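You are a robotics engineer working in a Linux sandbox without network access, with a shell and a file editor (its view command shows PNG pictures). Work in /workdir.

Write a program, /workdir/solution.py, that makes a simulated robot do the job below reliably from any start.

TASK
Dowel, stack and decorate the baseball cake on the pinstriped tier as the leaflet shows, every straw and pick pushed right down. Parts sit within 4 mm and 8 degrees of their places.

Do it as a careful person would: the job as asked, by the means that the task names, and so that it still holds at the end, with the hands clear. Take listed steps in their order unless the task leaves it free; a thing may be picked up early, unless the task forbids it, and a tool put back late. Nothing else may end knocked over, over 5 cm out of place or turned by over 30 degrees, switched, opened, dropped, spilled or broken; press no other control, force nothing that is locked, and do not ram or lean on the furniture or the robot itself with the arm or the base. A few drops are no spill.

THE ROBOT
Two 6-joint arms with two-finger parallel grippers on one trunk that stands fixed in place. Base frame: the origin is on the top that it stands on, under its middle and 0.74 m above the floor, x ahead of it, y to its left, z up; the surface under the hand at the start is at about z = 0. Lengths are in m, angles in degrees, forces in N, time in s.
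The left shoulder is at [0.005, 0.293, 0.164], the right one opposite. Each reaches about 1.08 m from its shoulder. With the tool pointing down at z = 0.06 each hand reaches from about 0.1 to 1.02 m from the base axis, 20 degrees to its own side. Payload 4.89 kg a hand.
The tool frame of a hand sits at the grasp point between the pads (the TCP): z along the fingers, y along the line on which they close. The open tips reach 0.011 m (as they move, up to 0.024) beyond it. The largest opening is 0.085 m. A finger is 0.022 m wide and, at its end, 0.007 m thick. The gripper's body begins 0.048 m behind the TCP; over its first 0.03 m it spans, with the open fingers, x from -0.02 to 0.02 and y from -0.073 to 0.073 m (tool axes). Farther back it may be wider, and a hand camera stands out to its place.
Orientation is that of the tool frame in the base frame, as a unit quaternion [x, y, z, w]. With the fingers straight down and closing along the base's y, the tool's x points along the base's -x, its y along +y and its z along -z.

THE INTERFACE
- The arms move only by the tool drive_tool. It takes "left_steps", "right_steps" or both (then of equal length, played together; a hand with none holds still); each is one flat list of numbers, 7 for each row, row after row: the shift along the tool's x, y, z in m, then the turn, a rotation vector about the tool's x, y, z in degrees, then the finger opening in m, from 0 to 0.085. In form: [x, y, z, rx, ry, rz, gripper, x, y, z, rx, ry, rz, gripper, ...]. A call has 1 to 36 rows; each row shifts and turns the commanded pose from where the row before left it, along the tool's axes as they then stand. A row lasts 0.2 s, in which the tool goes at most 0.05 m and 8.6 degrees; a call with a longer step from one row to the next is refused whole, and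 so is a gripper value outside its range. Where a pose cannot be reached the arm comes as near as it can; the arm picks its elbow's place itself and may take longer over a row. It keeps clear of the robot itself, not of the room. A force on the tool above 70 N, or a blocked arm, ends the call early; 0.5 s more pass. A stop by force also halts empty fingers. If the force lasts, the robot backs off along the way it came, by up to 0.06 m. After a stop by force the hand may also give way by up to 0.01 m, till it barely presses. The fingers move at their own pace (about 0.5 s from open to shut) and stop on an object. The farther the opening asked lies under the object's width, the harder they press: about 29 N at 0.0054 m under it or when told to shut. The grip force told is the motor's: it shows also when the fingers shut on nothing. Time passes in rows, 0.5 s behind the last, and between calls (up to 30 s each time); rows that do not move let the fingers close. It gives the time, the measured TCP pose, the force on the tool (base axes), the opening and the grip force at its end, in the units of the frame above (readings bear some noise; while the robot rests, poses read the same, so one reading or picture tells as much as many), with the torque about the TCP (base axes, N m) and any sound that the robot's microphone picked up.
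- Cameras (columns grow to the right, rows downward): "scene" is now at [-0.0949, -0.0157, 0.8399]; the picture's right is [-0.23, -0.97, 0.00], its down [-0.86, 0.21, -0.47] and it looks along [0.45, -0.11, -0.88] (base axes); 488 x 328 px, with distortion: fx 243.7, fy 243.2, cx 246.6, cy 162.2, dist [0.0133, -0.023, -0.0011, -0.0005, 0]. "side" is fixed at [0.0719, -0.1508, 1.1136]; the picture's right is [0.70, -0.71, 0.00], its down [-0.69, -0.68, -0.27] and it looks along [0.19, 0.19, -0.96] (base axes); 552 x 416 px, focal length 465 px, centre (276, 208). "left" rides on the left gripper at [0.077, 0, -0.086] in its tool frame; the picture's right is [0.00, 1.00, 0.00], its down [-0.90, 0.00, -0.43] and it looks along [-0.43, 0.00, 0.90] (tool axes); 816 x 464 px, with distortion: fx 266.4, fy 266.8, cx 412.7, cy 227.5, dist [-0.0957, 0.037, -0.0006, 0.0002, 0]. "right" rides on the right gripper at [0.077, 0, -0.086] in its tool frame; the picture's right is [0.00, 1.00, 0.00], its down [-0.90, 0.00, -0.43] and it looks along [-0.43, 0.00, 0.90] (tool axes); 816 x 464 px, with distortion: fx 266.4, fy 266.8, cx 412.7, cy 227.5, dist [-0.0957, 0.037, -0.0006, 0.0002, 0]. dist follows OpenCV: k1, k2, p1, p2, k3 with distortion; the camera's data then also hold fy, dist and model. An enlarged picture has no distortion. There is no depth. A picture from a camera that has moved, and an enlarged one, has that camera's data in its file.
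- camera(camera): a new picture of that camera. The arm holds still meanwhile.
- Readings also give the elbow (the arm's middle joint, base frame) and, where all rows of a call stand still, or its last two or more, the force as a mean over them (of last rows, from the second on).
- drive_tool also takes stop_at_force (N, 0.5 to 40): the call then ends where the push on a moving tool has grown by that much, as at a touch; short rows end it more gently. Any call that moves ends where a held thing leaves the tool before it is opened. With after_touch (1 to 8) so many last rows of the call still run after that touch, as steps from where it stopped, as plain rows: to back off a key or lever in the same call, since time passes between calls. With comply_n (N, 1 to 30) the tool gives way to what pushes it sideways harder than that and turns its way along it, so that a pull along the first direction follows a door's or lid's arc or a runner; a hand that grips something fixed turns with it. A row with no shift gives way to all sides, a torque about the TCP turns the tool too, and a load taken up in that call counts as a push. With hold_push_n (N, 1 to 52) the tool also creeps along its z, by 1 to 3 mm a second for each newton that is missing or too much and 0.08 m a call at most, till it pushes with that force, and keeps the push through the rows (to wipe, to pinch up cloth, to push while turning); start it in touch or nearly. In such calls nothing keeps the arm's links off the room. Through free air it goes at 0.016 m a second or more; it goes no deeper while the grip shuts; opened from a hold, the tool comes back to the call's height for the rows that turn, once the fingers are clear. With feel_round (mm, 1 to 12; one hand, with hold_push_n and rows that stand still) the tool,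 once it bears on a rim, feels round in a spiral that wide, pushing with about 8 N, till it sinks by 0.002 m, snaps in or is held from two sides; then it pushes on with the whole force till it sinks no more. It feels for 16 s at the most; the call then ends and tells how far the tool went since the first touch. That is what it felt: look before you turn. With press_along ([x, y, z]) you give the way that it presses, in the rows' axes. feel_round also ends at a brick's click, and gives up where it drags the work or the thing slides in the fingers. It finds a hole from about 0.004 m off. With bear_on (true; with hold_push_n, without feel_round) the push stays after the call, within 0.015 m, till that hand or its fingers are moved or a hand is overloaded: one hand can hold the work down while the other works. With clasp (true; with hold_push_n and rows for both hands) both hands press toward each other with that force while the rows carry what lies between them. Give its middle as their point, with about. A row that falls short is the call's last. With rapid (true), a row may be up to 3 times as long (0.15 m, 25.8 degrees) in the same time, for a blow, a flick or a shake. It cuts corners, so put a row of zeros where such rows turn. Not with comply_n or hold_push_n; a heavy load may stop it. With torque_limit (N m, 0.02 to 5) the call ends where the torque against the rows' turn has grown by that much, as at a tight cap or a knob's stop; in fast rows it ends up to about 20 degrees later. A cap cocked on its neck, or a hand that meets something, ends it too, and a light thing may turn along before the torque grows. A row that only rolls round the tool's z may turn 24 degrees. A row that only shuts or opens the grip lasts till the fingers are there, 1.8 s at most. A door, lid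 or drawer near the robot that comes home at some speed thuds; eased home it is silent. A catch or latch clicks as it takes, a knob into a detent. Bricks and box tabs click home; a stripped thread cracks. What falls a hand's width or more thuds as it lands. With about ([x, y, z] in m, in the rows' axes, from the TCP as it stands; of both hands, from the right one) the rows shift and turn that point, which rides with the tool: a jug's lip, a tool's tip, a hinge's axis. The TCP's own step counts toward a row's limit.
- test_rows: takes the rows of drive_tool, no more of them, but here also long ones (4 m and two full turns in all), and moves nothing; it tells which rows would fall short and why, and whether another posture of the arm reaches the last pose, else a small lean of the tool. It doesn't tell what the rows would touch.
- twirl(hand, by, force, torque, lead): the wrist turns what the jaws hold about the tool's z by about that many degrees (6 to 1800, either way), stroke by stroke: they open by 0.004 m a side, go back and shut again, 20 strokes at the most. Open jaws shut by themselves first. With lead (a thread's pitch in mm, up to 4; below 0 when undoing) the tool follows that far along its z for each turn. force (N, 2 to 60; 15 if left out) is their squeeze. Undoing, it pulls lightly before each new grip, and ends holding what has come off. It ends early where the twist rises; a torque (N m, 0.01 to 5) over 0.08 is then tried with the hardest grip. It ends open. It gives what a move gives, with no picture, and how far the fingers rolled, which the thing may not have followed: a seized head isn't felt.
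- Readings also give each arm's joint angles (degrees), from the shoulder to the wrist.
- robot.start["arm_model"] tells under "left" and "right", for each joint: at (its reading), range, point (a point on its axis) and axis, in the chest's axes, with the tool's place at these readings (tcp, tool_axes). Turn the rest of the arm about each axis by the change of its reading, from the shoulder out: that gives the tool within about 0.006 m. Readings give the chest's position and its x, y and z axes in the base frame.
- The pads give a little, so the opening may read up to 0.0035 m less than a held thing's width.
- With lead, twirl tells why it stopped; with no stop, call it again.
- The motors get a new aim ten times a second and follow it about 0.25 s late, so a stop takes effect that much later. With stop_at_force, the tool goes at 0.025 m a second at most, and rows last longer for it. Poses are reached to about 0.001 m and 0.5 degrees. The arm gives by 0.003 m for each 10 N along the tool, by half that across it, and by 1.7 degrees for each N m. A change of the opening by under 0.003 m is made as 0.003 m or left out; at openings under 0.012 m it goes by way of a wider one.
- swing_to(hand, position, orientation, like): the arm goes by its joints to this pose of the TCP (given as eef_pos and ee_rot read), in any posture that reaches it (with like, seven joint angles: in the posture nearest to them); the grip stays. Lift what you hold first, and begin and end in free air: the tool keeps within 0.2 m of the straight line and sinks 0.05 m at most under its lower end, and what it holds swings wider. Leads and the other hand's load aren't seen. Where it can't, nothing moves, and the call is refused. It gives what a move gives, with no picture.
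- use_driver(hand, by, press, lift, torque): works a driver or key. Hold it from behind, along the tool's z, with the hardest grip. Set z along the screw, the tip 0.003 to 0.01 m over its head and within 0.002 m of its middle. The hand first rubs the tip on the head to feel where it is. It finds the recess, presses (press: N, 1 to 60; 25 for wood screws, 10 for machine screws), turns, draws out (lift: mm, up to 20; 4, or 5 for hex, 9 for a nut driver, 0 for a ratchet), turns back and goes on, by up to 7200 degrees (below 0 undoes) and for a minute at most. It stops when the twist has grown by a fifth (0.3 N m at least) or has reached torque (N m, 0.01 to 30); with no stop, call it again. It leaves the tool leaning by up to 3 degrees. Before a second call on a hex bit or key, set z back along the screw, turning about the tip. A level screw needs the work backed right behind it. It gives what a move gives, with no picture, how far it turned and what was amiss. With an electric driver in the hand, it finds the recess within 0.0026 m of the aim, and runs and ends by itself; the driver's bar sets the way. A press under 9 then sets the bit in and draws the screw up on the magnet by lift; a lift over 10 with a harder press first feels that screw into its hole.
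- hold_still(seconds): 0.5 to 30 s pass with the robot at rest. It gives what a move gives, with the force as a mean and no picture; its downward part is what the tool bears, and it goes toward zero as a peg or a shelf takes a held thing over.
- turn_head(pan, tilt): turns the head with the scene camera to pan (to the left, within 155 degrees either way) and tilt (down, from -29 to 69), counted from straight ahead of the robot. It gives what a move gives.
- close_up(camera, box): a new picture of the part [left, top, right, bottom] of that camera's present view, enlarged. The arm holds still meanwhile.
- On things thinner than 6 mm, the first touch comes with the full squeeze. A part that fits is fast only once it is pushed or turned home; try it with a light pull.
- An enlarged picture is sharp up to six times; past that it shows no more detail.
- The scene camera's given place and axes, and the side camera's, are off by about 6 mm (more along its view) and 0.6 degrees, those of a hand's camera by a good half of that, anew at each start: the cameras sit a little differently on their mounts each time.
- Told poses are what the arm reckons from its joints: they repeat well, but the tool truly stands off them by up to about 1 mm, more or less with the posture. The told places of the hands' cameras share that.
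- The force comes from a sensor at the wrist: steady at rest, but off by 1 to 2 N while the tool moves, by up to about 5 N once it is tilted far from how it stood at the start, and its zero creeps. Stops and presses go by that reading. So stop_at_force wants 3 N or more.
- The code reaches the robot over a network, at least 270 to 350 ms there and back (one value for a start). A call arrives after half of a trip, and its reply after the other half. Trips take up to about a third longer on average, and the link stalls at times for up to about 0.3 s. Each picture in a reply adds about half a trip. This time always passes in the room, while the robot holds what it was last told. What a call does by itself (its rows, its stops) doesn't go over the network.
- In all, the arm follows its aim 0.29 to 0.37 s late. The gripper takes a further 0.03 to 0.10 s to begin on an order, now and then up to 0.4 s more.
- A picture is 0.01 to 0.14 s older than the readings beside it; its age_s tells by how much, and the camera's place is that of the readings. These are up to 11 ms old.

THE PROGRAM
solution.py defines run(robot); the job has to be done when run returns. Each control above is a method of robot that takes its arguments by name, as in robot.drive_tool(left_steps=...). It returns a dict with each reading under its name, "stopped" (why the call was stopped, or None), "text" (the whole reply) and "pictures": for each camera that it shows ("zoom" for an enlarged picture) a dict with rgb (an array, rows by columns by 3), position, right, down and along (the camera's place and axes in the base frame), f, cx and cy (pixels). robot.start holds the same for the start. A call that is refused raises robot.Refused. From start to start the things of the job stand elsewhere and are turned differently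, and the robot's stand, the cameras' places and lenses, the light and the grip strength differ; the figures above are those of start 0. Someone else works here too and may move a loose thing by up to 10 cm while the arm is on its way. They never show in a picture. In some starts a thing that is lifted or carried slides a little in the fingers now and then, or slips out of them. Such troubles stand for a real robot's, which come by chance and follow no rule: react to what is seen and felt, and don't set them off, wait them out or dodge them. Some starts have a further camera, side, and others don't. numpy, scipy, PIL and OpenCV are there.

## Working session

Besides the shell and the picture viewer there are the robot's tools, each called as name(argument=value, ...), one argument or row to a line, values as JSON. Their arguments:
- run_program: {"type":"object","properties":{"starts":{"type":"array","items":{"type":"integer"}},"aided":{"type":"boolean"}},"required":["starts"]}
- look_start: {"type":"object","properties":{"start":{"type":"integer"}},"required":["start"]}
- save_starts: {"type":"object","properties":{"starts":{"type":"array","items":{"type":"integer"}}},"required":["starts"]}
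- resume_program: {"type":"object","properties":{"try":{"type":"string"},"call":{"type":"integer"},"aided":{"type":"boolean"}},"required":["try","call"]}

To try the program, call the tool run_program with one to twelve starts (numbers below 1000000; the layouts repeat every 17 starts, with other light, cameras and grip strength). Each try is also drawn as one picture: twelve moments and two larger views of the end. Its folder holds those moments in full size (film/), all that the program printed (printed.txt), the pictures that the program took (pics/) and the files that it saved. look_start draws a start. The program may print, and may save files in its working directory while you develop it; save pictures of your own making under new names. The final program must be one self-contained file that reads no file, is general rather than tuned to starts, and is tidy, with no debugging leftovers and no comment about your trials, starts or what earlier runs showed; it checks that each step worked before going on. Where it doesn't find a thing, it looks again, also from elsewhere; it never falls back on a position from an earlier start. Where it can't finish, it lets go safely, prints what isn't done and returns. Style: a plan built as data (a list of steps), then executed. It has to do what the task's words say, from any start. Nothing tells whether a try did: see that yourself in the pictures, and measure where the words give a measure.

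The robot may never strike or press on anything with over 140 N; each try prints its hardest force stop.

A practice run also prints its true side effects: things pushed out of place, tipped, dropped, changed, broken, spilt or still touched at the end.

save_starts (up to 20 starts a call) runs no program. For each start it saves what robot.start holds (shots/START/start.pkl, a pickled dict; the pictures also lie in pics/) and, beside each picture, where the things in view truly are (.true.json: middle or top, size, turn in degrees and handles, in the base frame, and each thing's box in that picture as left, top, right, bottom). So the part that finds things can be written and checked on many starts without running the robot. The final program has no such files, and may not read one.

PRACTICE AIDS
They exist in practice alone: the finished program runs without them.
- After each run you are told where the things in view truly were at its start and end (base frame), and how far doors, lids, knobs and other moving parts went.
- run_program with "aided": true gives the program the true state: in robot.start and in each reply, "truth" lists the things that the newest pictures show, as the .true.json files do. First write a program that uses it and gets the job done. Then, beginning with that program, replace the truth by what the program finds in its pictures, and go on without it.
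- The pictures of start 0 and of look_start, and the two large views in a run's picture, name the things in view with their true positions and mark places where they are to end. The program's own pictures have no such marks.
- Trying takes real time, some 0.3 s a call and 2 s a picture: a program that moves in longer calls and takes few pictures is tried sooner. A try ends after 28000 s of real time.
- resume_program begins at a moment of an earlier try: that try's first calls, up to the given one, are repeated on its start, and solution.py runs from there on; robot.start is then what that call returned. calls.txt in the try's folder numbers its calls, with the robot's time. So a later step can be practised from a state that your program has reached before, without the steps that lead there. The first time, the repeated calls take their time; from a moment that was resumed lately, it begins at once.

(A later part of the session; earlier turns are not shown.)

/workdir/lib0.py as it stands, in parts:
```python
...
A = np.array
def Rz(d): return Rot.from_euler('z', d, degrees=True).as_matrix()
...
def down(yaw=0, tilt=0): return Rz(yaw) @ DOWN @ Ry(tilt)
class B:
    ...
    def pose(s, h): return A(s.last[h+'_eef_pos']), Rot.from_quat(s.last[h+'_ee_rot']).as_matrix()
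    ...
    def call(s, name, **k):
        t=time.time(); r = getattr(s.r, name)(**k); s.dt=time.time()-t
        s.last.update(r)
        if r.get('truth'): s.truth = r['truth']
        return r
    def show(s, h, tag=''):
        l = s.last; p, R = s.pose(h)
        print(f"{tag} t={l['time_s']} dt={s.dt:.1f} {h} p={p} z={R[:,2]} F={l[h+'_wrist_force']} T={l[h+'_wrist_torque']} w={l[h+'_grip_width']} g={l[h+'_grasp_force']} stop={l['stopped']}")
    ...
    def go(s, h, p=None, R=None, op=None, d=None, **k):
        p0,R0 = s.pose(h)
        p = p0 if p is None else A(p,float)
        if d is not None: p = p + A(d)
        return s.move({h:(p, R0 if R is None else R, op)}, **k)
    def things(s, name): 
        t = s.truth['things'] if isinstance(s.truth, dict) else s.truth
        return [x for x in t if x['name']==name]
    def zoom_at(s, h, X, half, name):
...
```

```bash
cd /workdir; ls runs/005_start0 runs/005_start0/pics; cut -c1-260 runs/005_start0/printed.txt; cat runs/005_start0/calls.txt; python3 -c "
import cv2,numpy as np
L=lambda n:cv2.imread(f'runs/005_start0/{n}.png')
cv2.imwrite('v/a.png',np.vstack([np.hstack([L('straws'),L('cake')]),np.hstack([L('cakehole'),L('grass')])]))
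cv2.imwrite('v/b.png',np.vstack([np.hstack([L('ball'),L('ball2')]),np.hstack([L('picks'),L('picks2')])]))
"
```

```text
runs/005_start0:
ball.pkl
ball.png
ball2.pkl
ball2.png
cake.pkl
cake.png
cakehole.pkl
cakehole.png
cakehole2.pkl
cakehole2.png
calls.txt
film
film.png
grass.pkl
grass.png
picks.pkl
picks.png
picks2.pkl
picks2.png
pics
printed.txt
solution.py
straws.pkl
straws.png

runs/005_start0/pics:
000_left.json
000_left.png
000_right.json
000_right.png
000_scene.json
000_scene.png
000_side.json
000_side.png
002_zoom.json
002_zoom.png
005_zoom.json
005_zoom.png
006_zoom.json
006_zoom.png
007_zoom.json
007_zoom.png
009_zoom.json
009_zoom.png
013_zoom.json
013_zoom.png
015_zoom.json
015_zoom.png
016_zoom.json
016_zoom.png
019_zoom.json
019_zoom.png
020_right.json
020_right.png
[{'name': 'pinstriped tier', 'centre': [0.359, -0.081, 0.054], 'size': [0.244, 0.244, 0.107], 'yaw': -88.0, 'tilt': 0, 'foot_top_z': [0.0, 0.107]}, {'name': 'grass tier', 'centre': [0.398, 0.171, 0.031], 'size': [0.132, 0.132, 0.062], 'yaw': -90.0, 'tilt': 0, 
 t=2.8 dt=3.0 left p=[0.2307 0.1701 0.2595] z=[ 0.004 -0.002 -1.   ] F=[-0.2, 0.2, -0.1] T=[-0.01, -0.03, -0.02] w=0.0852 g=0.0 stop=None
time_s: 2.8
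left_eef_pos: [0.2307, 0.1701, 0.2595]
left_ee_rot: [-0.001, 1.0, -0.001, 0.002]
left_wrist_force: [-0.2, 0.2, -0.1]
left_wrist_torque: [-0.01, -0.03, -0.02]
left_grip_width: 0.0852
left_grasp_force: 0.0
left_joint angles: [29.4, -31.3, 0.0, 125.1, 94.0, 90.0, 29.5]
left_elbow: [-0.136, 0.5221, 0.527]
right_eef_pos: [0.3746, -0.2911, 0.3834]
right_ee_rot: [-0.001, 1.0, 0.0, 0.0]
right_wrist_force: [0.0, 0.4, 0.2]
right_wrist_torque: [-0.05, 0.0, 0.0]
right_grip_width: 0.0852
right_grasp_force: 0.1
right_joint angles: [-1.0, -24.0, 0.0, 103.2, 79.3, 90.0, -1.0]
right_elbow: [-0.112, -0.4101, 0.5522]
left joints allow a turn about the tool's z of: [200.0, -140.0]
chest position: [-0.0, 0.0001, 0.1642]
chest axes: [[1.0, 0.0001, 0.0], [-0.0001, 1.0, 0.0], [0.0, 0.0, 1.0]]
head pan, tilt: [-13.5, 62.2]
['stopped', 'text', 'time_s', 'left_eef_pos', 'left_ee_rot', 'left_wrist_force', 'left_wrist_torque', 'left_grip_width', 'left_grasp_force', 'left_joint angles', 'left_elbow', 'right_eef_pos', 'right_ee_rot', 'right_wrist_force', 'right_wrist_torque', 'right_g
 t=5.8 dt=2.6 left p=[ 0.3887 -0.0816  0.1992] z=[-0.002  0.004 -1.   ] F=[-0.1, 0.0, -0.3] T=[-0.03, 0.01, -0.02] w=0.0852 g=0.1 stop=None
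 t=9.4 dt=2.5 left p=[0.4313 0.1715 0.1488] z=[-0.    -0.004 -1.   ] F=[0.2, 0.1, -0.5] T=[-0.01, 0.03, -0.02] w=0.0852 g=0.1 stop=None
 t=11.7 dt=2.2 left p=[0.3703 0.1996 0.301 ] z=[ 0.    -0.002 -1.   ] F=[0.4, 0.6, -0.1] T=[-0.08, 0.06, -0.02] w=0.0852 g=0.1 stop=None
 t=14.0 dt=3.8 right p=[ 0.4601 -0.3851  0.1605] z=[-0.002  0.002 -1.   ] F=[0.3, -1.2, 0.4] T=[0.16, 0.04, 0.01] w=0.0852 g=0.0 stop=None
 t=16.3 dt=2.8 right p=[ 0.5205 -0.3852  0.1299] z=[-0.6397 -0.0017 -0.7686] F=[-0.2, -3.3, 0.9] T=[0.35, -0.13, -0.31] w=0.0852 g=0.0 stop=None
 t=19.3 dt=2.9 right p=[ 0.3596 -0.3102  0.2002] z=[-0.6446  0.0056 -0.7645] F=[0.9, -3.2, 0.5] T=[0.34, 0.01, -0.29] w=0.0852 g=0.1 stop=None
taken [{'name': 'pinstriped tier', 'centre': [0.359, -0.081, 0.054], 'size': [0.244, 0.244, 0.107], 'yaw': -88.0, 'tilt': 0, 'foot_top_z': [0.0, 0.107]}, {'name': 'grass tier', 'centre': [0.398, 0.171, 0.031], 'size': [0.132, 0.132, 0.062], 'yaw': -90.0, 'tilt
1 2.8 s drive_tool
2 3.1 s close_up
3 5.8 s drive_tool
4 6.0 s close_up
5 6.5 s close_up
6 6.9 s close_up
7 9.4 s drive_tool
8 9.6 s close_up
9 11.7 s drive_tool
10 14.0 s drive_tool
11 14.3 s close_up
12 16.3 s drive_tool
13 16.6 s close_up
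14 17.1 s close_up
15 19.3 s drive_tool
16 19.5 s close_up
17 20.0 s camera
```

View /workdir/v/a.png

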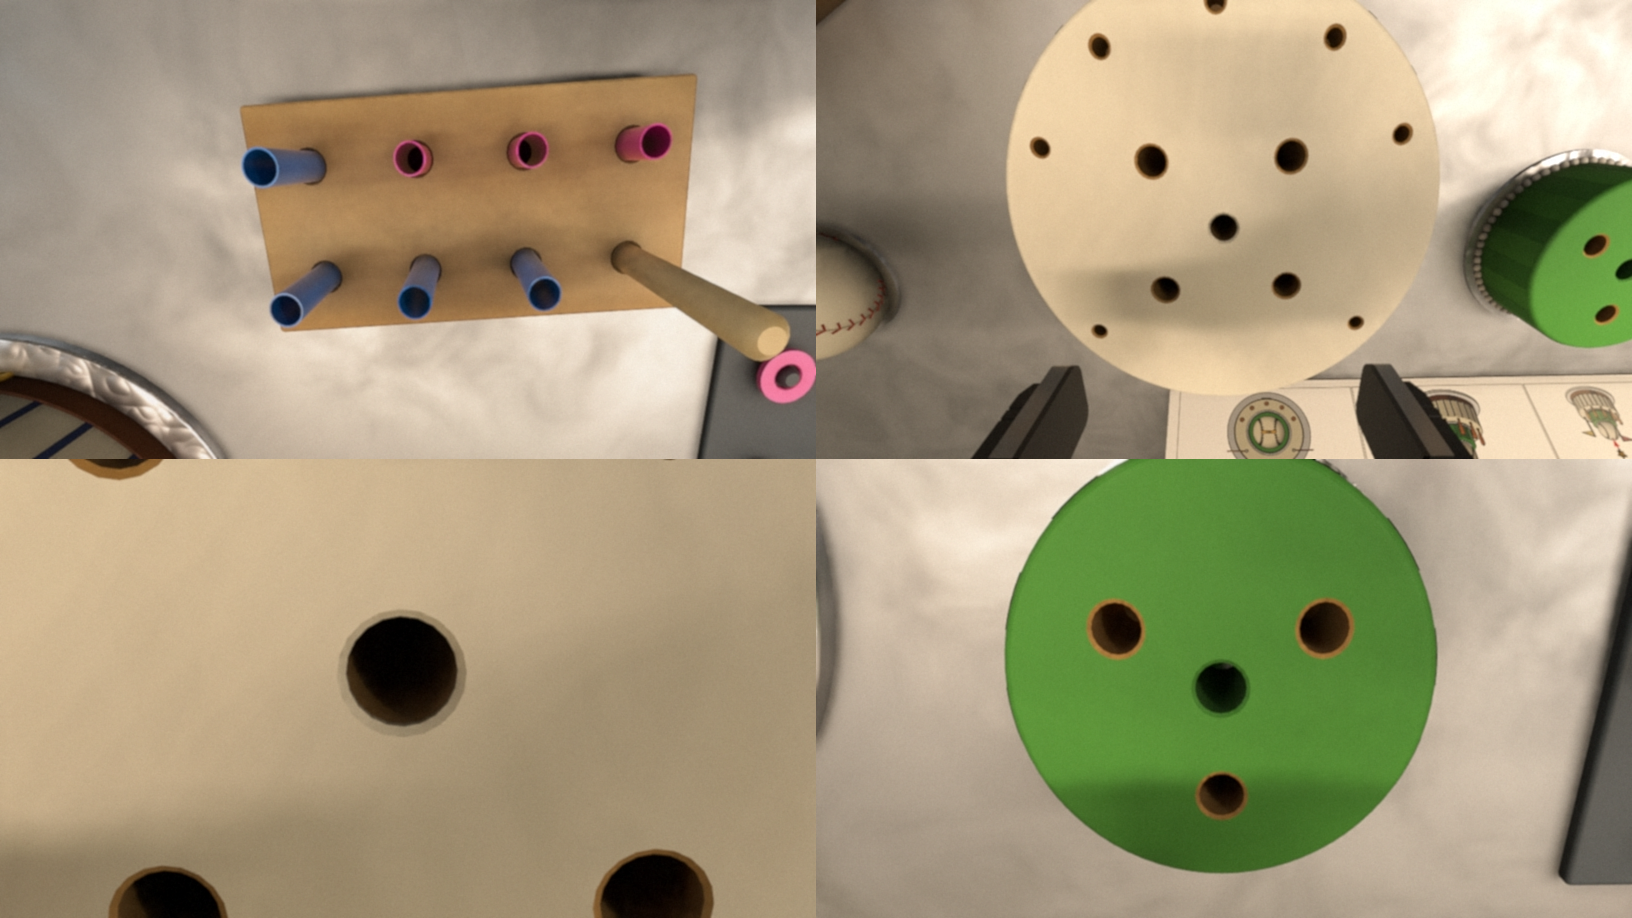

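View /workdir/v/b.png

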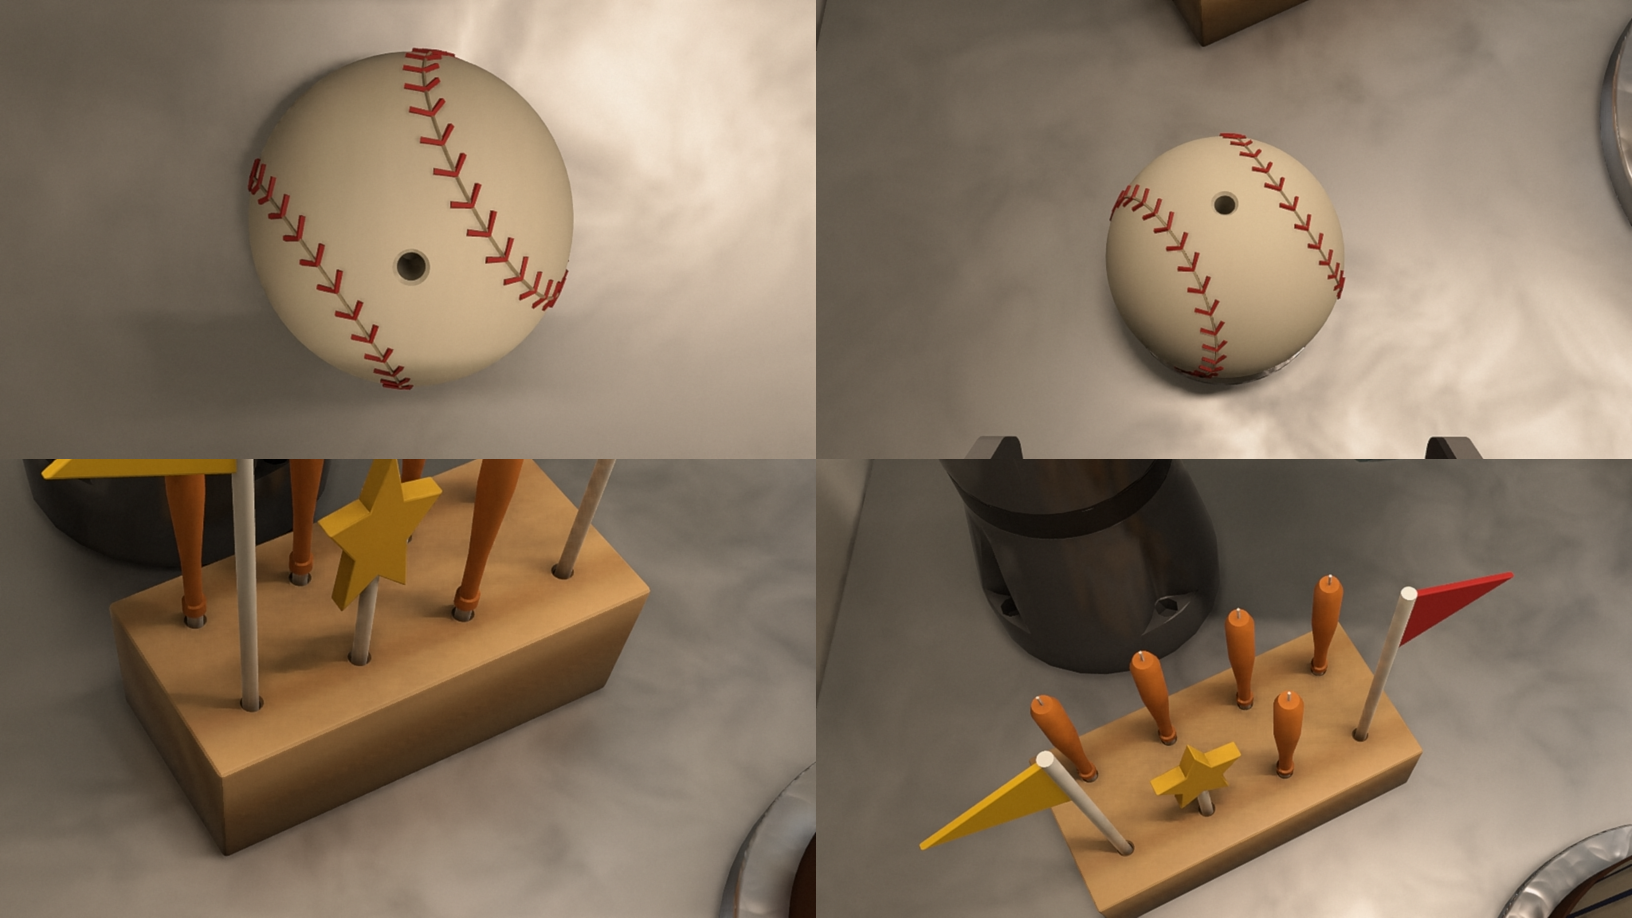

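```bash
cd /workdir; python3 -c "
import pickle
for n in 'straws cake cakehole grass ball ball2 picks picks2'.split():
    d=pickle.load(open(f'runs/005_start0/{n}.pkl','rb'))
    print(n,[(t['name'][:4],t['centre'],t['tilt']) for t in d['truth'] if t['name'][:3] in('bat','pen','sta')])
    print('   ',d['pic']['position'],d['p'],d['pic']['f'],d['pic']['cx'],d['pic']['cy'])
"; ls runs/005_start0/film
```

```text
straws [('bat ', [0.159, -0.284, 0.063], 0), ('bat ', [0.181, -0.325, 0.063], 0), ('bat ', [0.202, -0.365, 0.063], 0), ('bat ', [0.224, -0.406, 0.063], 0), ('bat ', [0.221, -0.303, 0.063], 0)]
    [0.153  0.1694 0.3456] [0.2307 0.1701 0.2595] 639.3 465.8 472.1
cake [('bat ', [0.159, -0.284, 0.063], 0), ('bat ', [0.181, -0.325, 0.063], 0), ('bat ', [0.202, -0.365, 0.063], 0), ('bat ', [0.224, -0.406, 0.063], 0), ('bat ', [0.221, -0.303, 0.063], 0)]
    [ 0.3109 -0.0824  0.2859] [ 0.3887 -0.0816  0.1992] 383.9 408.5 305.1
cakehole [('bat ', [0.159, -0.284, 0.063], 0), ('bat ', [0.181, -0.325, 0.063], 0), ('bat ', [0.202, -0.365, 0.063], 0), ('bat ', [0.224, -0.406, 0.063], 0), ('bat ', [0.221, -0.303, 0.063], 0)]
    [ 0.3109 -0.0822  0.2859] [ 0.3887 -0.0816  0.1992] 1542.7 406.2 525.5
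grass [('bat ', [0.159, -0.284, 0.063], 0), ('bat ', [0.181, -0.325, 0.063], 0), ('bat ', [0.202, -0.365, 0.063], 0), ('bat ', [0.224, -0.406, 0.063], 0), ('bat ', [0.221, -0.303, 0.063], 0)]
    [0.3534 0.1714 0.2351] [0.4313 0.1715 0.1488] 648.0 411.4 369.2
ball [('bat ', [0.161, -0.284, 0.063], 2), ('bat ', [0.181, -0.325, 0.063], 0), ('bat ', [0.202, -0.365, 0.063], 0), ('bat ', [0.224, -0.406, 0.063], 0), ('bat ', [0.221, -0.303, 0.063], 0)]
    [ 0.3844 -0.3849  0.2467] [ 0.4601 -0.3851  0.1605] 733.1 408.5 406.7
ball2 [('bat ', [0.161, -0.284, 0.063], 3), ('bat ', [0.181, -0.325, 0.063], 0), ('bat ', [0.202, -0.365, 0.063], 0), ('bat ', [0.224, -0.406, 0.063], 0), ('bat ', [0.221, -0.303, 0.063], 0)]
    [ 0.5176 -0.3842  0.2453] [ 0.5205 -0.3852  0.1299] 581.1 407.5 343.9
picks [('bat ', [0.161, -0.284, 0.063], 3), ('bat ', [0.181, -0.325, 0.063], 0), ('bat ', [0.202, -0.365, 0.063], 0), ('bat ', [0.224, -0.406, 0.063], 0), ('bat ', [0.221, -0.303, 0.063], 0)]
    [ 0.5175 -0.3843  0.2453] [ 0.5205 -0.3852  0.1299] 720.1 251.3 765.4
picks2 [('bat ', [0.161, -0.284, 0.063], 3), ('bat ', [0.181, -0.325, 0.063], 0), ('bat ', [0.202, -0.365, 0.063], 0), ('bat ', [0.224, -0.406, 0.063], 0), ('bat ', [0.221, -0.303, 0.063], 0)]
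    [ 0.3577 -0.3106  0.3155] [ 0.3596 -0.3102  0.2002] 576.2 456.6 425.9
00_0s.png
01_0s.png
02_6s.png
03_6s.png
04_6s.png
05_12s.png
06_12s.png
07_17s.png
08_17s.png
09_17s.png
10_20s.png
11_20s.png
```

View /workdir/runs/005_start0/pics/020_right.png

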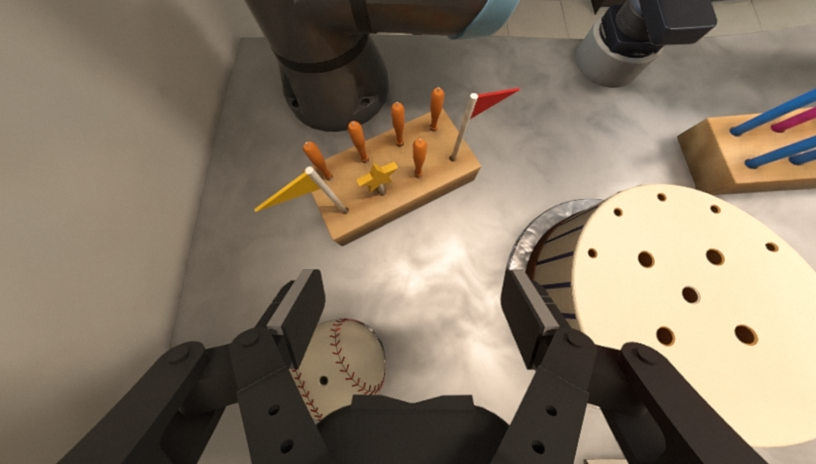

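```bash
cd /workdir; cat > m1.py <<'E'
import pickle,cv2,numpy as np
np.set_printoptions(precision=4,suppress=True)
def back(pic,uv,z):
    uv=np.atleast_2d(uv).astype(float)
    d=np.outer((uv[:,0]-pic['cx'])/pic['f'],pic['right'])+np.outer((uv[:,1]-pic['cy'])/pic['f'],pic['down'])+pic['along']
    return pic['position']+d*((z-pic['position'][2])/d[:,2])[:,None]
def circ(P):
    a=np.c_[2*P[:,:2],np.ones(len(P))]; s=np.linalg.lstsq(a,(P[:,:2]**2).sum(1),rcond=None)[0]
    return s[:2],np.sqrt(s[2]+s[0]**2+s[1]**2)
for n,z,ch,th in (('cake',0.107,1,95),('cakehole',0.107,1,90),('cakehole2',0.107,1,90),('grass',0.062,1,60),('ball',0.078,1,100)):
    pic=pickle.load(open(f'runs/005_start0/{n}.pkl','rb'))['pic']
    g=pic['rgb'][:,:,ch]
    cs,_=cv2.findContours((g<th).astype('u1'),cv2.RETR_LIST,cv2.CHAIN_APPROX_NONE)
    print(n)
    for c in cs:
        if len(c)<25: continue
        P=back(pic,c[:,0],z); ce,r=circ(P); e=np.std(np.linalg.norm(P[:,:2]-ce,axis=1))
        if e<0.05*r+0.0001:
            c0={'cake':[0.359,-0.081],'gras':[0.398,0.171],'ball':[0.427,-0.385]}[n[:4]]
            print('  ',ce,ce-c0,round(2*r,4),round(e,5))
pic=pickle.load(open(f'runs/005_start0/cake.pkl','rb'))['pic']
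print(circ(back(pic,[[190,180],[623,170],[410,395],[283,5],[533,5]],0.107)))
pic=pickle.load(open(f'runs/005_start0/grass.pkl','rb'))['pic']
print(circ(back(pic,[[189,195],[621,195],[408,414],[300,5],[510,5]],0.062)))
E
python3 m1.py
```

```text
cake
   [ 0.4114 -0.1486] [ 0.0524 -0.0676] 0.007 0.00013
   [ 0.4061 -0.0129] [0.0471 0.0681] 0.0068 0.00017
   [0.4011 0.1171] [0.0421 0.1981] 0.0091 0.00022
   [ 0.3876 -0.1121] [ 0.0286 -0.0311] 0.014 0.00015
   [ 0.3852 -0.051 ] [0.0262 0.03  ] 0.0136 0.00017
   [0.3641 0.0961] [0.0051 0.1771] 0.0097 0.00014
   [ 0.3558 -0.0825] [-0.0032 -0.0015] 0.0124 0.00014
   [ 0.3265 -0.1141] [-0.0325 -0.0331] 0.013 0.00014
   [ 0.3243 -0.0532] [-0.0347  0.0278] 0.0134 0.00013
   [ 0.321  -0.1616] [-0.038  -0.0806] 0.0071 0.00013
   [ 0.3154 -0.0066] [-0.0436  0.0744] 0.007 0.00012
   [ 0.2846 -0.1309] [-0.0744 -0.0499] 0.0069 0.00012
   [ 0.2813 -0.0395] [-0.0777  0.0415] 0.0072 0.00012
cakehole
   [ 0.3558 -0.0825] [-0.0032 -0.0015] 0.0128 4e-05
cakehole2
   [ 0.27   -0.0857] [-0.089  -0.0047] 0.0069 3e-05
   [ 0.2666 -0.0499] [-0.0924  0.0311] 0.0094 0.00014
grass
   [0.4254 0.1692] [ 0.0274 -0.0018] 0.0125 9e-05
   [0.3944 0.1693] [-0.0036 -0.0017] 0.0131 9e-05
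   [0.3789 0.1426] [-0.0191 -0.0284] 0.0123 8e-05
   [0.3791 0.1961] [-0.0189  0.0251] 0.0124 8e-05
ball
   [ 0.4286 -0.3841] [0.0016 0.0009] 0.0066 6e-05
(array([ 0.3568, -0.0828]), np.float64(0.09826327450631661))
(array([0.394 , 0.1695]), np.float64(0.05740251754317434))
```

```bash
cd /workdir; cat >> lib0.py <<'E'
def back(pic,uv,z):
    uv=np.atleast_2d(uv).astype(float)
    d=np.outer((uv[:,0]-pic['cx'])/pic['f'],pic['right'])+np.outer((uv[:,1]-pic['cy'])/pic['f'],pic['down'])+pic['along']
    return pic['position']+d*((z-pic['position'][2])/d[:,2])[:,None]
def T(b,name):
    for t in b.things(name): print('   ',name,t['centre'],t['yaw'],t['tilt'],t['foot_top_z'])
E
cat > e2.py <<'E'
def run(robot):
    b = B(robot); h='left'
    b.go(h, [0.203,0.107,0.3], down(0), op=0.03)
    b.go(h, [0.203,0.107,0.16], down(0))
    for i in range(2):
        b.call('hold_still',seconds=0.5); b.show(h,'still')
    for d in ([0.0005,0,0],[0.0005,0,0],[0.0005,0,0],[-0.0005,0,0],[-0.0005,0,0],[-0.0005,0,0],[0,0,0],[0,0.0005,0],[0,0.0005,0],[0,-0.0005,0],[0,-0.0005,0],[0,0,0]):
        b.call('drive_tool',left_steps=d+[0,0,0,0.03]); b.show(h,str(d))
    b.go(h, [0.203,0.107,0.16], down(0))
    b.go(h, [0.203,0.107,0.16], down(0))
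    b.go(h, [0.203,0.107,0.119], down(0))
    b.zoom_at(h,[0.203,0.107,0.09],90,'pre')
    r=b.go(h, op=0.0105,tail=3); print(r['text'][:200])
    b.zoom_at(h,[0.203,0.107,0.09],90,'grip'); T(b,'long dowel straw')
    b.go(h, d=[0,0,0.04],step=0.01)
    b.go(h, d=[0,0,0.08])
    hole = A([0.359,-0.081,0.107]) + Rz(2)@A([0.0305,0.0305,0])
    b.go(h, hole+[0,0,0.11], down(0))
    b.go(h, hole+[0,0,0.103], down(0))
    b.zoom_at(h,hole,45,'hover'); T(b,'long dowel straw'); print(hole)
    for i in range(8):
        r=b.go(h, d=[0,0,-0.01], step=0.005, stop_at_force=4)
        if r['stopped']: print(r['text'][:600]); break
    b.zoom_at(h,hole,45,'in'); T(b,'long dowel straw')
E
cat lib0.py e2.py > solution.py
```

```text
(no output)
```

run_program(
  starts=[0],
  aided=true,
)

```text
start 0: the program ran to its end; ended at 46 s after 36 calls; force stops 0; side effects: dowel long3 is still touched; picture: runs/006_start0/film.png
truly, at the start (base frame, m): pinstriped tier middle [0.359, -0.081, 0.054], turned -88.0 degrees; grass tier middle [0.398, 0.171, 0.031], turned -90.0 degrees; baseball tier middle [0.427, -0.385, 0.039], turned -58.0 degrees; long dowel straw middle [0.157, 0.104, 0.067], turned 93.0 degrees; long dowel straw middle [0.197, 0.199, 0.067], turned 93.0 degrees; long dowel straw middle [0.2, 0.153, 0.067], turned 93.0 degrees; long dowel straw middle [0.203, 0.107, 0.067], turned 93.0 degrees; short dowel straw middle [0.148, 0.242, 0.049], turned 93.0 degrees; short dowel straw middle [0.151, 0.196, 0.049], turned 93.0 degrees; short dowel straw middle [0.154, 0.15, 0.049], turned 93.0 degrees; centre rod middle [0.194, 0.245, 0.099], turned 93.0 degrees; bat candle middle [0.159, -0.284, 0.063], turned 118.0 degrees; bat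 candle middle [0.181, -0.325, 0.063], turned 118.0 degrees; bat candle middle [0.202, -0.365, 0.063], turned 118.0 degrees; bat candle middle [0.224, -0.406, 0.063], turned 118.0 degrees; bat candle middle [0.221, -0.303, 0.063], turned 118.0 degrees
truly, at the end (base frame, m): pinstriped tier middle [0.359, -0.081, 0.054], turned -88.0 degrees; grass tier middle [0.398, 0.171, 0.031], turned -90.0 degrees; baseball tier middle [0.427, -0.385, 0.039], turned -58.0 degrees; long dowel straw middle [0.157, 0.104, 0.067], turned 93.0 degrees; long dowel straw middle [0.197, 0.199, 0.067], turned 93.0 degrees; long dowel straw middle [0.2, 0.153, 0.067], turned 93.0 degrees; long dowel straw middle [0.389, -0.05, 0.08], turned 94.0 degrees; short dowel straw middle [0.148, 0.242, 0.049], turned 93.0 degrees; short dowel straw middle [0.151, 0.196, 0.049], turned 93.0 degrees; short dowel straw middle [0.154, 0.15, 0.049], turned 93.0 degrees; centre rod middle [0.194, 0.245, 0.099], turned 93.0 degrees; bat candle middle [0.159, -0.284, 0.063], turned 118.0 degrees; bat candle middle [0.181, -0.325, 0.063], turned 118.0 degrees; bat candle middle [0.202, -0.365, 0.063], turned 118.0 degrees; bat candle middle [0.224, -0.406, 0.063], turned 118.0 degrees; bat candle middle [0.221, -0.303, 0.063], turned 118.0 degrees
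.31, -0.12, -0.07]
left_wrist_torque: [0.02, 0.03, 0.0]

    long dowel straw [0.157, 0.104, 0.067] 93.0 0 [0.02, 0.115]
    long dowel straw [0.197, 0.199, 0.067] 93.0 0 [0.02, 0.115]
    long dowel straw [0.2, 0.153, 0.067] 93.0 0 [0.02, 0.115]
    long dowel straw [0.203, 0.107, 0.067] 93.0 0 [0.02, 0.115]
 t=28.3 dt=3.3 left p=[0.2028 0.107  0.1594] z=[-0.004 -0.    -1.   ] F=[0.1, 0.1, -0.5] T=[-0.02, 0.01, -0.03] w=0.012 g=19.4 stop=None
 t=29.8 dt=2.7 left p=[0.2028 0.107  0.2394] z=[-0.006 -0.    -1.   ] F=[0.5, 0.4, -1.1] T=[-0.06, 0.08, -0.02] w=0.012 g=19.5 stop=None
 t=32.1 dt=3.5 left p=[ 0.3884 -0.0503  0.2165] z=[-0.002 -0.002 -1.   ] F=[0.1, 0.3, -0.6] T=[-0.06, 0.03, -0.01] w=0.012 g=19.0 stop=None
 t=33.1 dt=1.5 left p=[ 0.3887 -0.0494  0.2109] z=[ 0.    -0.002 -1.   ] F=[0.2, 0.0, 0.1] T=[-0.01, 0.03, -0.01] w=0.012 g=18.9 stop=None
    long dowel straw [0.157, 0.104, 0.067] 93.0 0 [0.02, 0.115]
    long dowel straw [0.197, 0.199, 0.067] 93.0 0 [0.02, 0.115]
    long dowel straw [0.2, 0.153, 0.067] 93.0 0 [0.02, 0.115]
    long dowel straw [0.388, -0.049, 0.159] 93.0 0 [0.112, 0.207]
[ 0.3884 -0.0495  0.107 ]
 t=35.1 dt=3.0 left p=[ 0.3882 -0.0491  0.2004] z=[ 0.    -0.002 -1.   ] F=[0.3, 0.3, 0.4] T=[-0.05, 0.05, 0.0] w=0.012 g=19.1 stop=None
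 t=36.5 dt=2.3 left p=[ 0.3884 -0.0493  0.1912] z=[ 0.    -0.002 -1.   ] F=[0.3, 0.3, 0.0] T=[-0.04, 0.04, 0.0] w=0.012 g=18.8 stop=None
 t=38.0 dt=2.1 left p=[ 0.3883 -0.0492  0.181 ] z=[ 0.    -0.002 -1.   ] F=[0.5, 0.3, 0.4] T=[-0.06, 0.07, 0.0] w=0.012 g=18.6 stop=None
 t=39.5 dt=2.0 left p=[ 0.3885 -0.0495  0.171 ] z=[ 0.    -0.002 -1.   ] F=[0.3, -0.4, 0.3] T=[0.05, 0.04, 0.0] w=0.012 g=18.6 stop=None
 t=41.0 dt=3.2 left p=[ 0.3883 -0.0494  0.1614] z=[ 0.    -0.002 -1.   ] F=[0.5, 0.1, 0.4] T=[-0.02, 0.08, -0.02] w=0.012 g=18.9 stop=None
 t=42.5 dt=2.3 left p=[ 0.3882 -0.0492  0.1512] z=[ 0.    -0.002 -1.   ] F=[-0.1, 0.3, 0.3] T=[-0.04, -0.02, 0.0] w=0.012 g=18.5 stop=None
 t=44.0 dt=2.6 left p=[ 0.3887 -0.0494  0.141 ] z=[ 0.    -0.002 -1.   ] F=[0.1, -0.1, -0.3] T=[0.03, 0.02, 0.0] w=0.012 g=18.9 stop=None
 t=45.5 dt=2.2 left p=[ 0.3888 -0.0494  0.1316] z=[ 0.    -0.002 -1.   ] F=[0.0, 0.0, 0.5] T=[0.01, 0.0, 0.01] w=0.012 g=18.6 stop=None
    long dowel straw [0.157, 0.104, 0.067] 93.0 0 [0.02, 0.115]
    long dowel straw [0.197, 0.199, 0.067] 93.0 0 [0.02, 0.115]
    long dowel straw [0.2, 0.153, 0.067] 93.0 0 [0.02, 0.115]
    long dowel straw [0.389, -0.05, 0.08] 94.0 0 [0.033, 0.127]
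```

```bash
cd /workdir; head -22 runs/006_start0/printed.txt | cut -c1-150;  python3 -c "
import cv2,numpy as np
L=lambda n:cv2.imread(f'runs/006_start0/{n}.png')
cv2.imwrite('v/a.png',np.vstack([np.hstack([L('pre'),L('grip')]),np.hstack([L('hover'),L('in')])]))
"
```

```text
 t=2.8 dt=2.7 left p=[0.2035 0.1074 0.2997] z=[ 0.004  0.    -1.   ] F=[0.1, -0.2, -0.3] T=[0.04, 0.02, -0.02] w=0.03 g=0.0 stop=None
 t=4.5 dt=2.3 left p=[0.2021 0.1066 0.1605] z=[-0.002  0.002 -1.   ] F=[0.1, 0.0, 0.4] T=[-0.01, 0.01, 0.0] w=0.03 g=0.1 stop=None
still t=5.8 dt=1.6 left p=[0.202  0.1067 0.1605] z=[ 0.  0. -1.] F=[0.0, -0.1, 0.4] T=[0.01, 0.0, 0.01] w=0.03 g=0.0 stop=None
still t=7.0 dt=1.9 left p=[0.202  0.1067 0.1605] z=[ 0.  0. -1.] F=[0.0, -0.1, 0.4] T=[0.0, 0.01, 0.0] w=0.03 g=0.0 stop=None
[0.0005, 0, 0] t=8.1 dt=1.0 left p=[0.202  0.1067 0.1605] z=[ 0.  0. -1.] F=[0.1, 0.0, 0.3] T=[-0.01, 0.02, 0.0] w=0.03 g=0.0 stop=None
[0.0005, 0, 0] t=9.2 dt=1.0 left p=[0.202  0.1067 0.1605] z=[ 0.  0. -1.] F=[0.0, -0.1, 0.3] T=[0.0, 0.0, 0.0] w=0.03 g=0.1 stop=None
[0.0005, 0, 0] t=10.3 dt=1.6 left p=[0.2012 0.107  0.1604] z=[ 0.  0. -1.] F=[0.1, -0.5, -0.1] T=[0.06, 0.01, 0.0] w=0.03 g=0.1 stop=None
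[-0.0005, 0, 0] t=11.4 dt=1.6 left p=[0.2012 0.1069 0.1605] z=[ 0.  0. -1.] F=[0.1, -0.5, -0.2] T=[0.07, 0.02, 0.0] w=0.03 g=0.0 stop=None
[-0.0005, 0, 0] t=12.4 dt=1.7 left p=[0.2019 0.1065 0.1605] z=[ 0.  0. -1.] F=[-0.5, -0.3, 0.0] T=[0.03, -0.07, 0.0] w=0.03 g=0.0 stop=None
[-0.0005, 0, 0] t=13.5 dt=1.4 left p=[0.2019 0.1065 0.1605] z=[ 0.  0. -1.] F=[-0.2, -0.1, -0.1] T=[0.01, -0.03, 0.0] w=0.03 g=0.0 stop=None
[0, 0, 0] t=14.6 dt=1.1 left p=[0.2019 0.1065 0.1605] z=[ 0.  0. -1.] F=[-0.3, -0.2, 0.0] T=[0.03, -0.04, 0.0] w=0.03 g=0.0 stop=None
[0, 0.0005, 0] t=15.7 dt=0.9 left p=[0.2019 0.1065 0.1605] z=[ 0.  0. -1.] F=[-0.3, -0.3, -0.2] T=[0.03, -0.04, 0.0] w=0.03 g=0.0 stop=None
[0, 0.0005, 0] t=16.8 dt=1.1 left p=[0.2023 0.1077 0.1605] z=[ 0.  0. -1.] F=[-0.2, -0.2, 0.0] T=[0.02, -0.02, 0.0] w=0.03 g=0.1 stop=None
[0, -0.0005, 0] t=17.8 dt=2.1 left p=[0.2024 0.1076 0.1605] z=[ 0.  0. -1.] F=[-0.2, -0.2, -0.1] T=[0.02, -0.03, 0.0] w=0.03 g=0.0 stop=None
[0, -0.0005, 0] t=18.9 dt=1.4 left p=[0.2019 0.1064 0.1604] z=[ 0.  0. -1.] F=[-0.3, -0.3, -0.2] T=[0.03, -0.05, 0.0] w=0.03 g=0.1 stop=None
[0, 0, 0] t=20.0 dt=1.4 left p=[0.2019 0.1065 0.1603] z=[ 0.  0. -1.] F=[-0.4, -0.3, -0.3] T=[0.03, -0.05, -0.01] w=0.03 g=0.1 stop=None
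 t=21.1 dt=1.5 left p=[0.2034 0.1073 0.1604] z=[ 0.  0. -1.] F=[-0.2, -0.2, -0.1] T=[0.01, -0.03, -0.01] w=0.03 g=0.0 stop=None
 t=22.2 dt=1.5 left p=[0.2032 0.1073 0.1595] z=[ 0.  0. -1.] F=[0.0, -0.1, 0.1] T=[0.0, -0.01, -0.01] w=0.03 g=0.1 stop=None
 t=23.4 dt=1.9 left p=[0.2025 0.107  0.1185] z=[ 0.  0. -1.] F=[0.3, -0.2, 0.0] T=[0.02, 0.04, -0.01] w=0.03 g=0.1 stop=None
 t=26.0 dt=3.9 left p=[0.2025 0.1069 0.1187] z=[ 0.  0. -1.] F=[0.2, -0.1, -0.1] T=[0.02, 0.03, 0.0] w=0.012 g=18.8 stop=None
time_s: 26.0
left_eef_pos: [0.2025, 0.1069, 0.1187]
```

View /workdir/v/a.png

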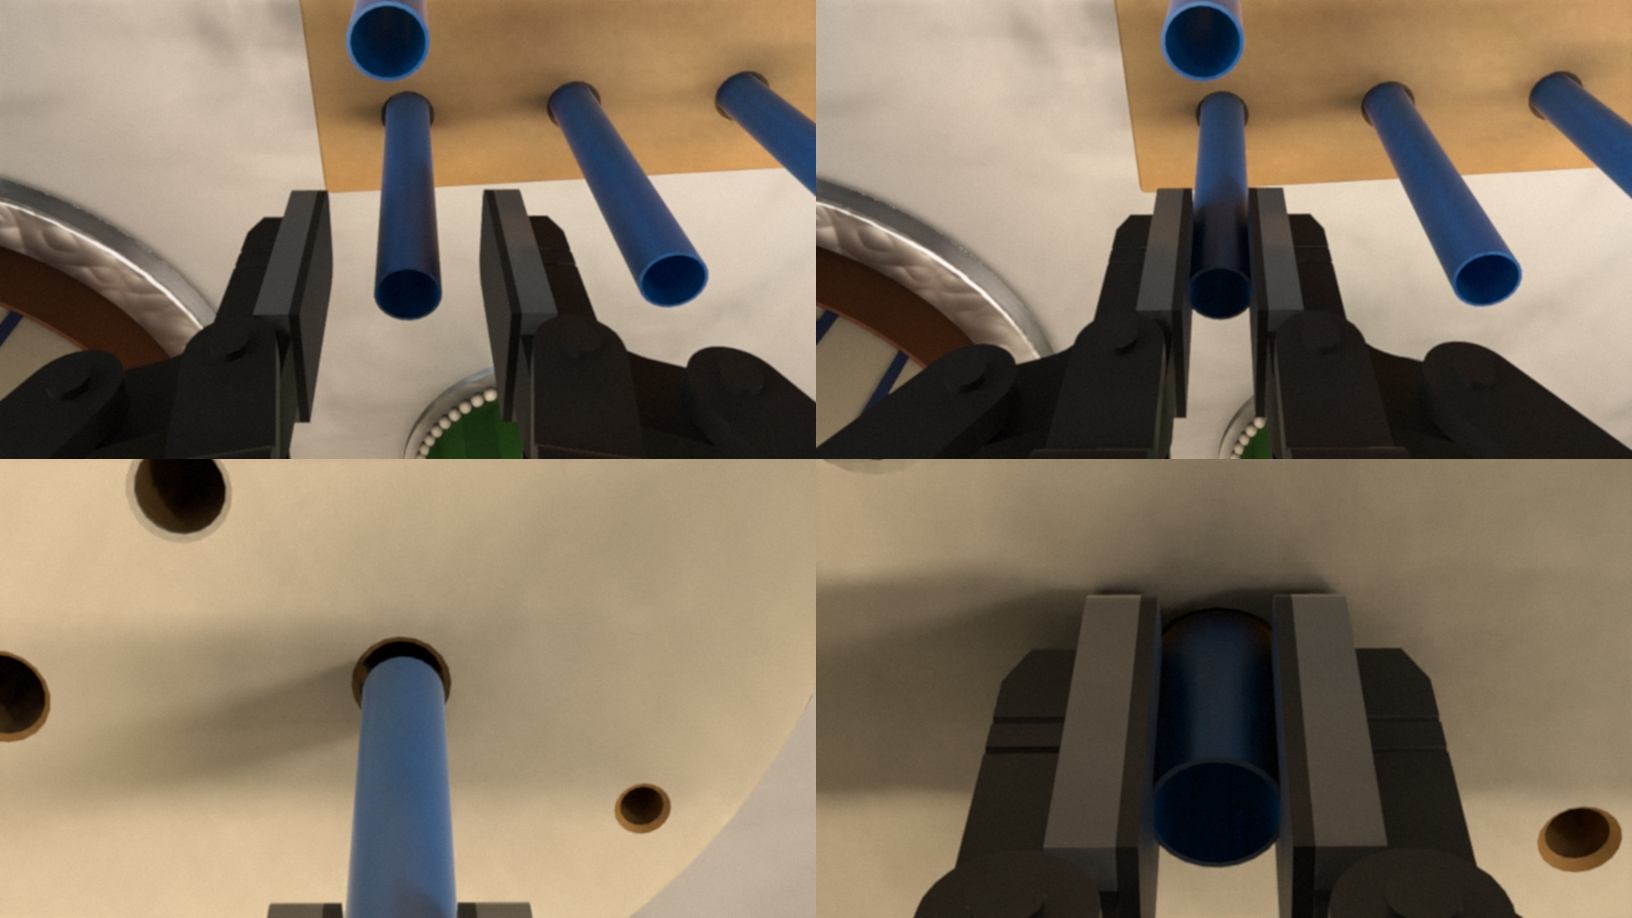

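```bash
cd /workdir; cat >> lib0.py <<'E'
def fine(b,h,p,R,tol=0.0004,n=4):
    b.go(h,p,R)
    for i in range(n):
        if np.linalg.norm((b.pose(h)[0]-p)[:2])<tol: break
        b.go(h,p,R)
E
cat > e3.py <<'E'
def run(robot):
    b = B(robot); h='left'; b.open[h]=0.0105
    hole = A([0.359,-0.081,0.107]) + Rz(2)@A([0.0305,0.0305,0])
    r=b.go(h,op=0.025,tail=3); print(r['text'][:100], r.get('sound'), [l for l in r['text'].split('\n') if 'ound' in l])
    b.zoom_at(h,hole,45,'rel'); T(b,'long dowel straw')
    b.go(h,d=[0,0,0.03],op=0.0)
    b.zoom_at(h,hole,45,'rel2'); T(b,'long dowel straw')
    for i in range(12):
        r=b.go(h,d=[0,0,-0.004],step=0.002,stop_at_force=4)
        if r['stopped']: break
    b.call('hold_still',seconds=0.5); b.show(h)
    b.go(h,d=[0,0,0.03])
    b.zoom_at(h,hole,45,'rel3'); T(b,'long dowel straw')
    print('\n'*3+'.'*900)
E
cat lib0.py e3.py > solution.py
```

```text
(no output)
```

resume_program(
  try="006_start0",
  call=36,
  aided=true,
)

```text
start 0: the program crashed; ended at 48 s after 1 calls; force stops 0; side effects: none; picture: runs/007_start0/film.png
truly, at the start (base frame, m): pinstriped tier middle [0.359, -0.081, 0.054], turned -88.0 degrees; grass tier middle [0.398, 0.171, 0.031], turned -90.0 degrees; baseball tier middle [0.427, -0.385, 0.039], turned -58.0 degrees; long dowel straw middle [0.157, 0.104, 0.067], turned 93.0 degrees; long dowel straw middle [0.197, 0.199, 0.067], turned 93.0 degrees; long dowel straw middle [0.2, 0.153, 0.067], turned 93.0 degrees; long dowel straw middle [0.203, 0.107, 0.067], turned 93.0 degrees; short dowel straw middle [0.148, 0.242, 0.049], turned 93.0 degrees; short dowel straw middle [0.151, 0.196, 0.049], turned 93.0 degrees; short dowel straw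 middle [0.154, 0.15, 0.049], turned 93.0 degrees; centre rod middle [0.194, 0.245, 0.099], turned 93.0 degrees; bat candle middle [0.159, -0.284, 0.063], turned 118.0 degrees; bat candle middle [0.181, -0.325, 0.063], turned 118.0 degrees; bat candle middle [0.202, -0.365, 0.063], turned 118.0 degrees; bat candle middle [0.224, -0.406, 0.063], turned 118.0 degrees; bat candle middle [0.221, -0.303, 0.063], turned 118.0 degrees
truly, at the end (base frame, m): pinstriped tier middle [0.359, -0.081, 0.054], turned -88.0 degrees; grass tier middle [0.398, 0.171, 0.031], turned -90.0 degrees; baseball tier middle [0.427, -0.385, 0.039], turned -58.0 degrees; long dowel straw middle [0.157, 0.104, 0.067], turned 93.0 degrees; long dowel straw middle [0.197, 0.199, 0.067], turned 93.0 degrees; long dowel straw middle [0.2, 0.153, 0.067], turned 93.0 degrees; long dowel straw middle [0.388, -0.05, 0.059], turned 97.0 degrees; short dowel straw middle [0.148, 0.242, 0.049], turned 93.0 degrees; short dowel straw middle [0.151, 0.196, 0.049], turned 93.0 degrees; short dowel straw middle [0.154, 0.15, 0.049], turned 93.0 degrees; centre rod middle [0.194, 0.245, 0.099], turned 93.0 degrees; bat candle middle [0.159, -0.284, 0.063], turned 118.0 degrees; bat candle middle [0.181, -0.325, 0.063], turned 118.0 degrees; bat candle middle [0.202, -0.365, 0.063], turned 118.0 degrees; bat candle middle [0.224, -0.406, 0.063], turned 118.0 degrees; bat candle middle [0.221, -0.303, 0.063], turned 118.0 degrees
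 t=47.8 dt=2.7 left p=[ 0.3887 -0.0494  0.1316] z=[-0.    -0.002 -1.   ] F=[0.1, 0.1, 0.0] T=[-0.03, 0.01, 0.01] w=0.0249 g=0.1 stop=None
time_s: 47.8
left_eef_pos: [0.3887, -0.0494, 0.1316]
left_ee_rot: [0.004, 1.0, -0.001, 0.0]
left_wri None []
Traceback (most recent call last):
  File "solution.py", line 74, in run
    b.zoom_at(h,hole,45,'rel'); T(b,'long dowel straw')
    ~~~~~~~~~^^^^^^^^^^^^^^^^^
  File "solution.py", line 50, in zoom_at
    p,R = s.pose(h); c = s.r.start['pictures'][h]
                         ~~~~~~~~~~~~~~~~~~~~~^^^
KeyError: 'left'
```

```bash
cd /workdir; sed -i "s/c = s.r.start\['pictures'\]\[h\]/c = s.r.start.get('pictures',{}).get(h) or dict(f=266.4,fy=266.8,cx=412.7,cy=227.5,dist=[-0.0957,0.037])/" lib0.py
cat > e4.py <<'E'
def run(robot):
    b = B(robot); h='right'
    c = A([0.427,-0.385,0.032])
    b.go(h,[0.427,-0.385,0.12],down(0))
    fine(b,h,A([0.427,-0.385,0.085]),down(0))
    r=b.go(h,d=[0,0,-0.035],step=0.002,stop_at_force=3)
    print(r['text'][:300])
    b.zoom_at(h,c,150,'touch'); T(b,'baseball tier')
    b.go(h,d=[0,0,0.001])
    b.go(h,op=0.081,tail=3)
    b.zoom_at(h,c,150,'grip'); T(b,'baseball tier')
    b.go(h,d=[0,0,0.03],step=0.005)
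    b.call('hold_still',seconds=1); b.show(h)
    b.zoom_at(h,c,150,'lift'); T(b,'baseball tier')
    b.call('hold_still',seconds=10); b.show(h)
    b.zoom_at(h,c,150,'lift2'); T(b,'baseball tier')
    r=b.go(h,d=[0,0,-0.03],step=0.002,stop_at_force=3)
    b.go(h,op=0.085,tail=3)
    b.go(h,d=[0,0,0.08])
    b.zoom_at(h,c,100,'after'); T(b,'baseball tier')
E
cat lib0.py e4.py > solution.py
```

```text
(no output)
```

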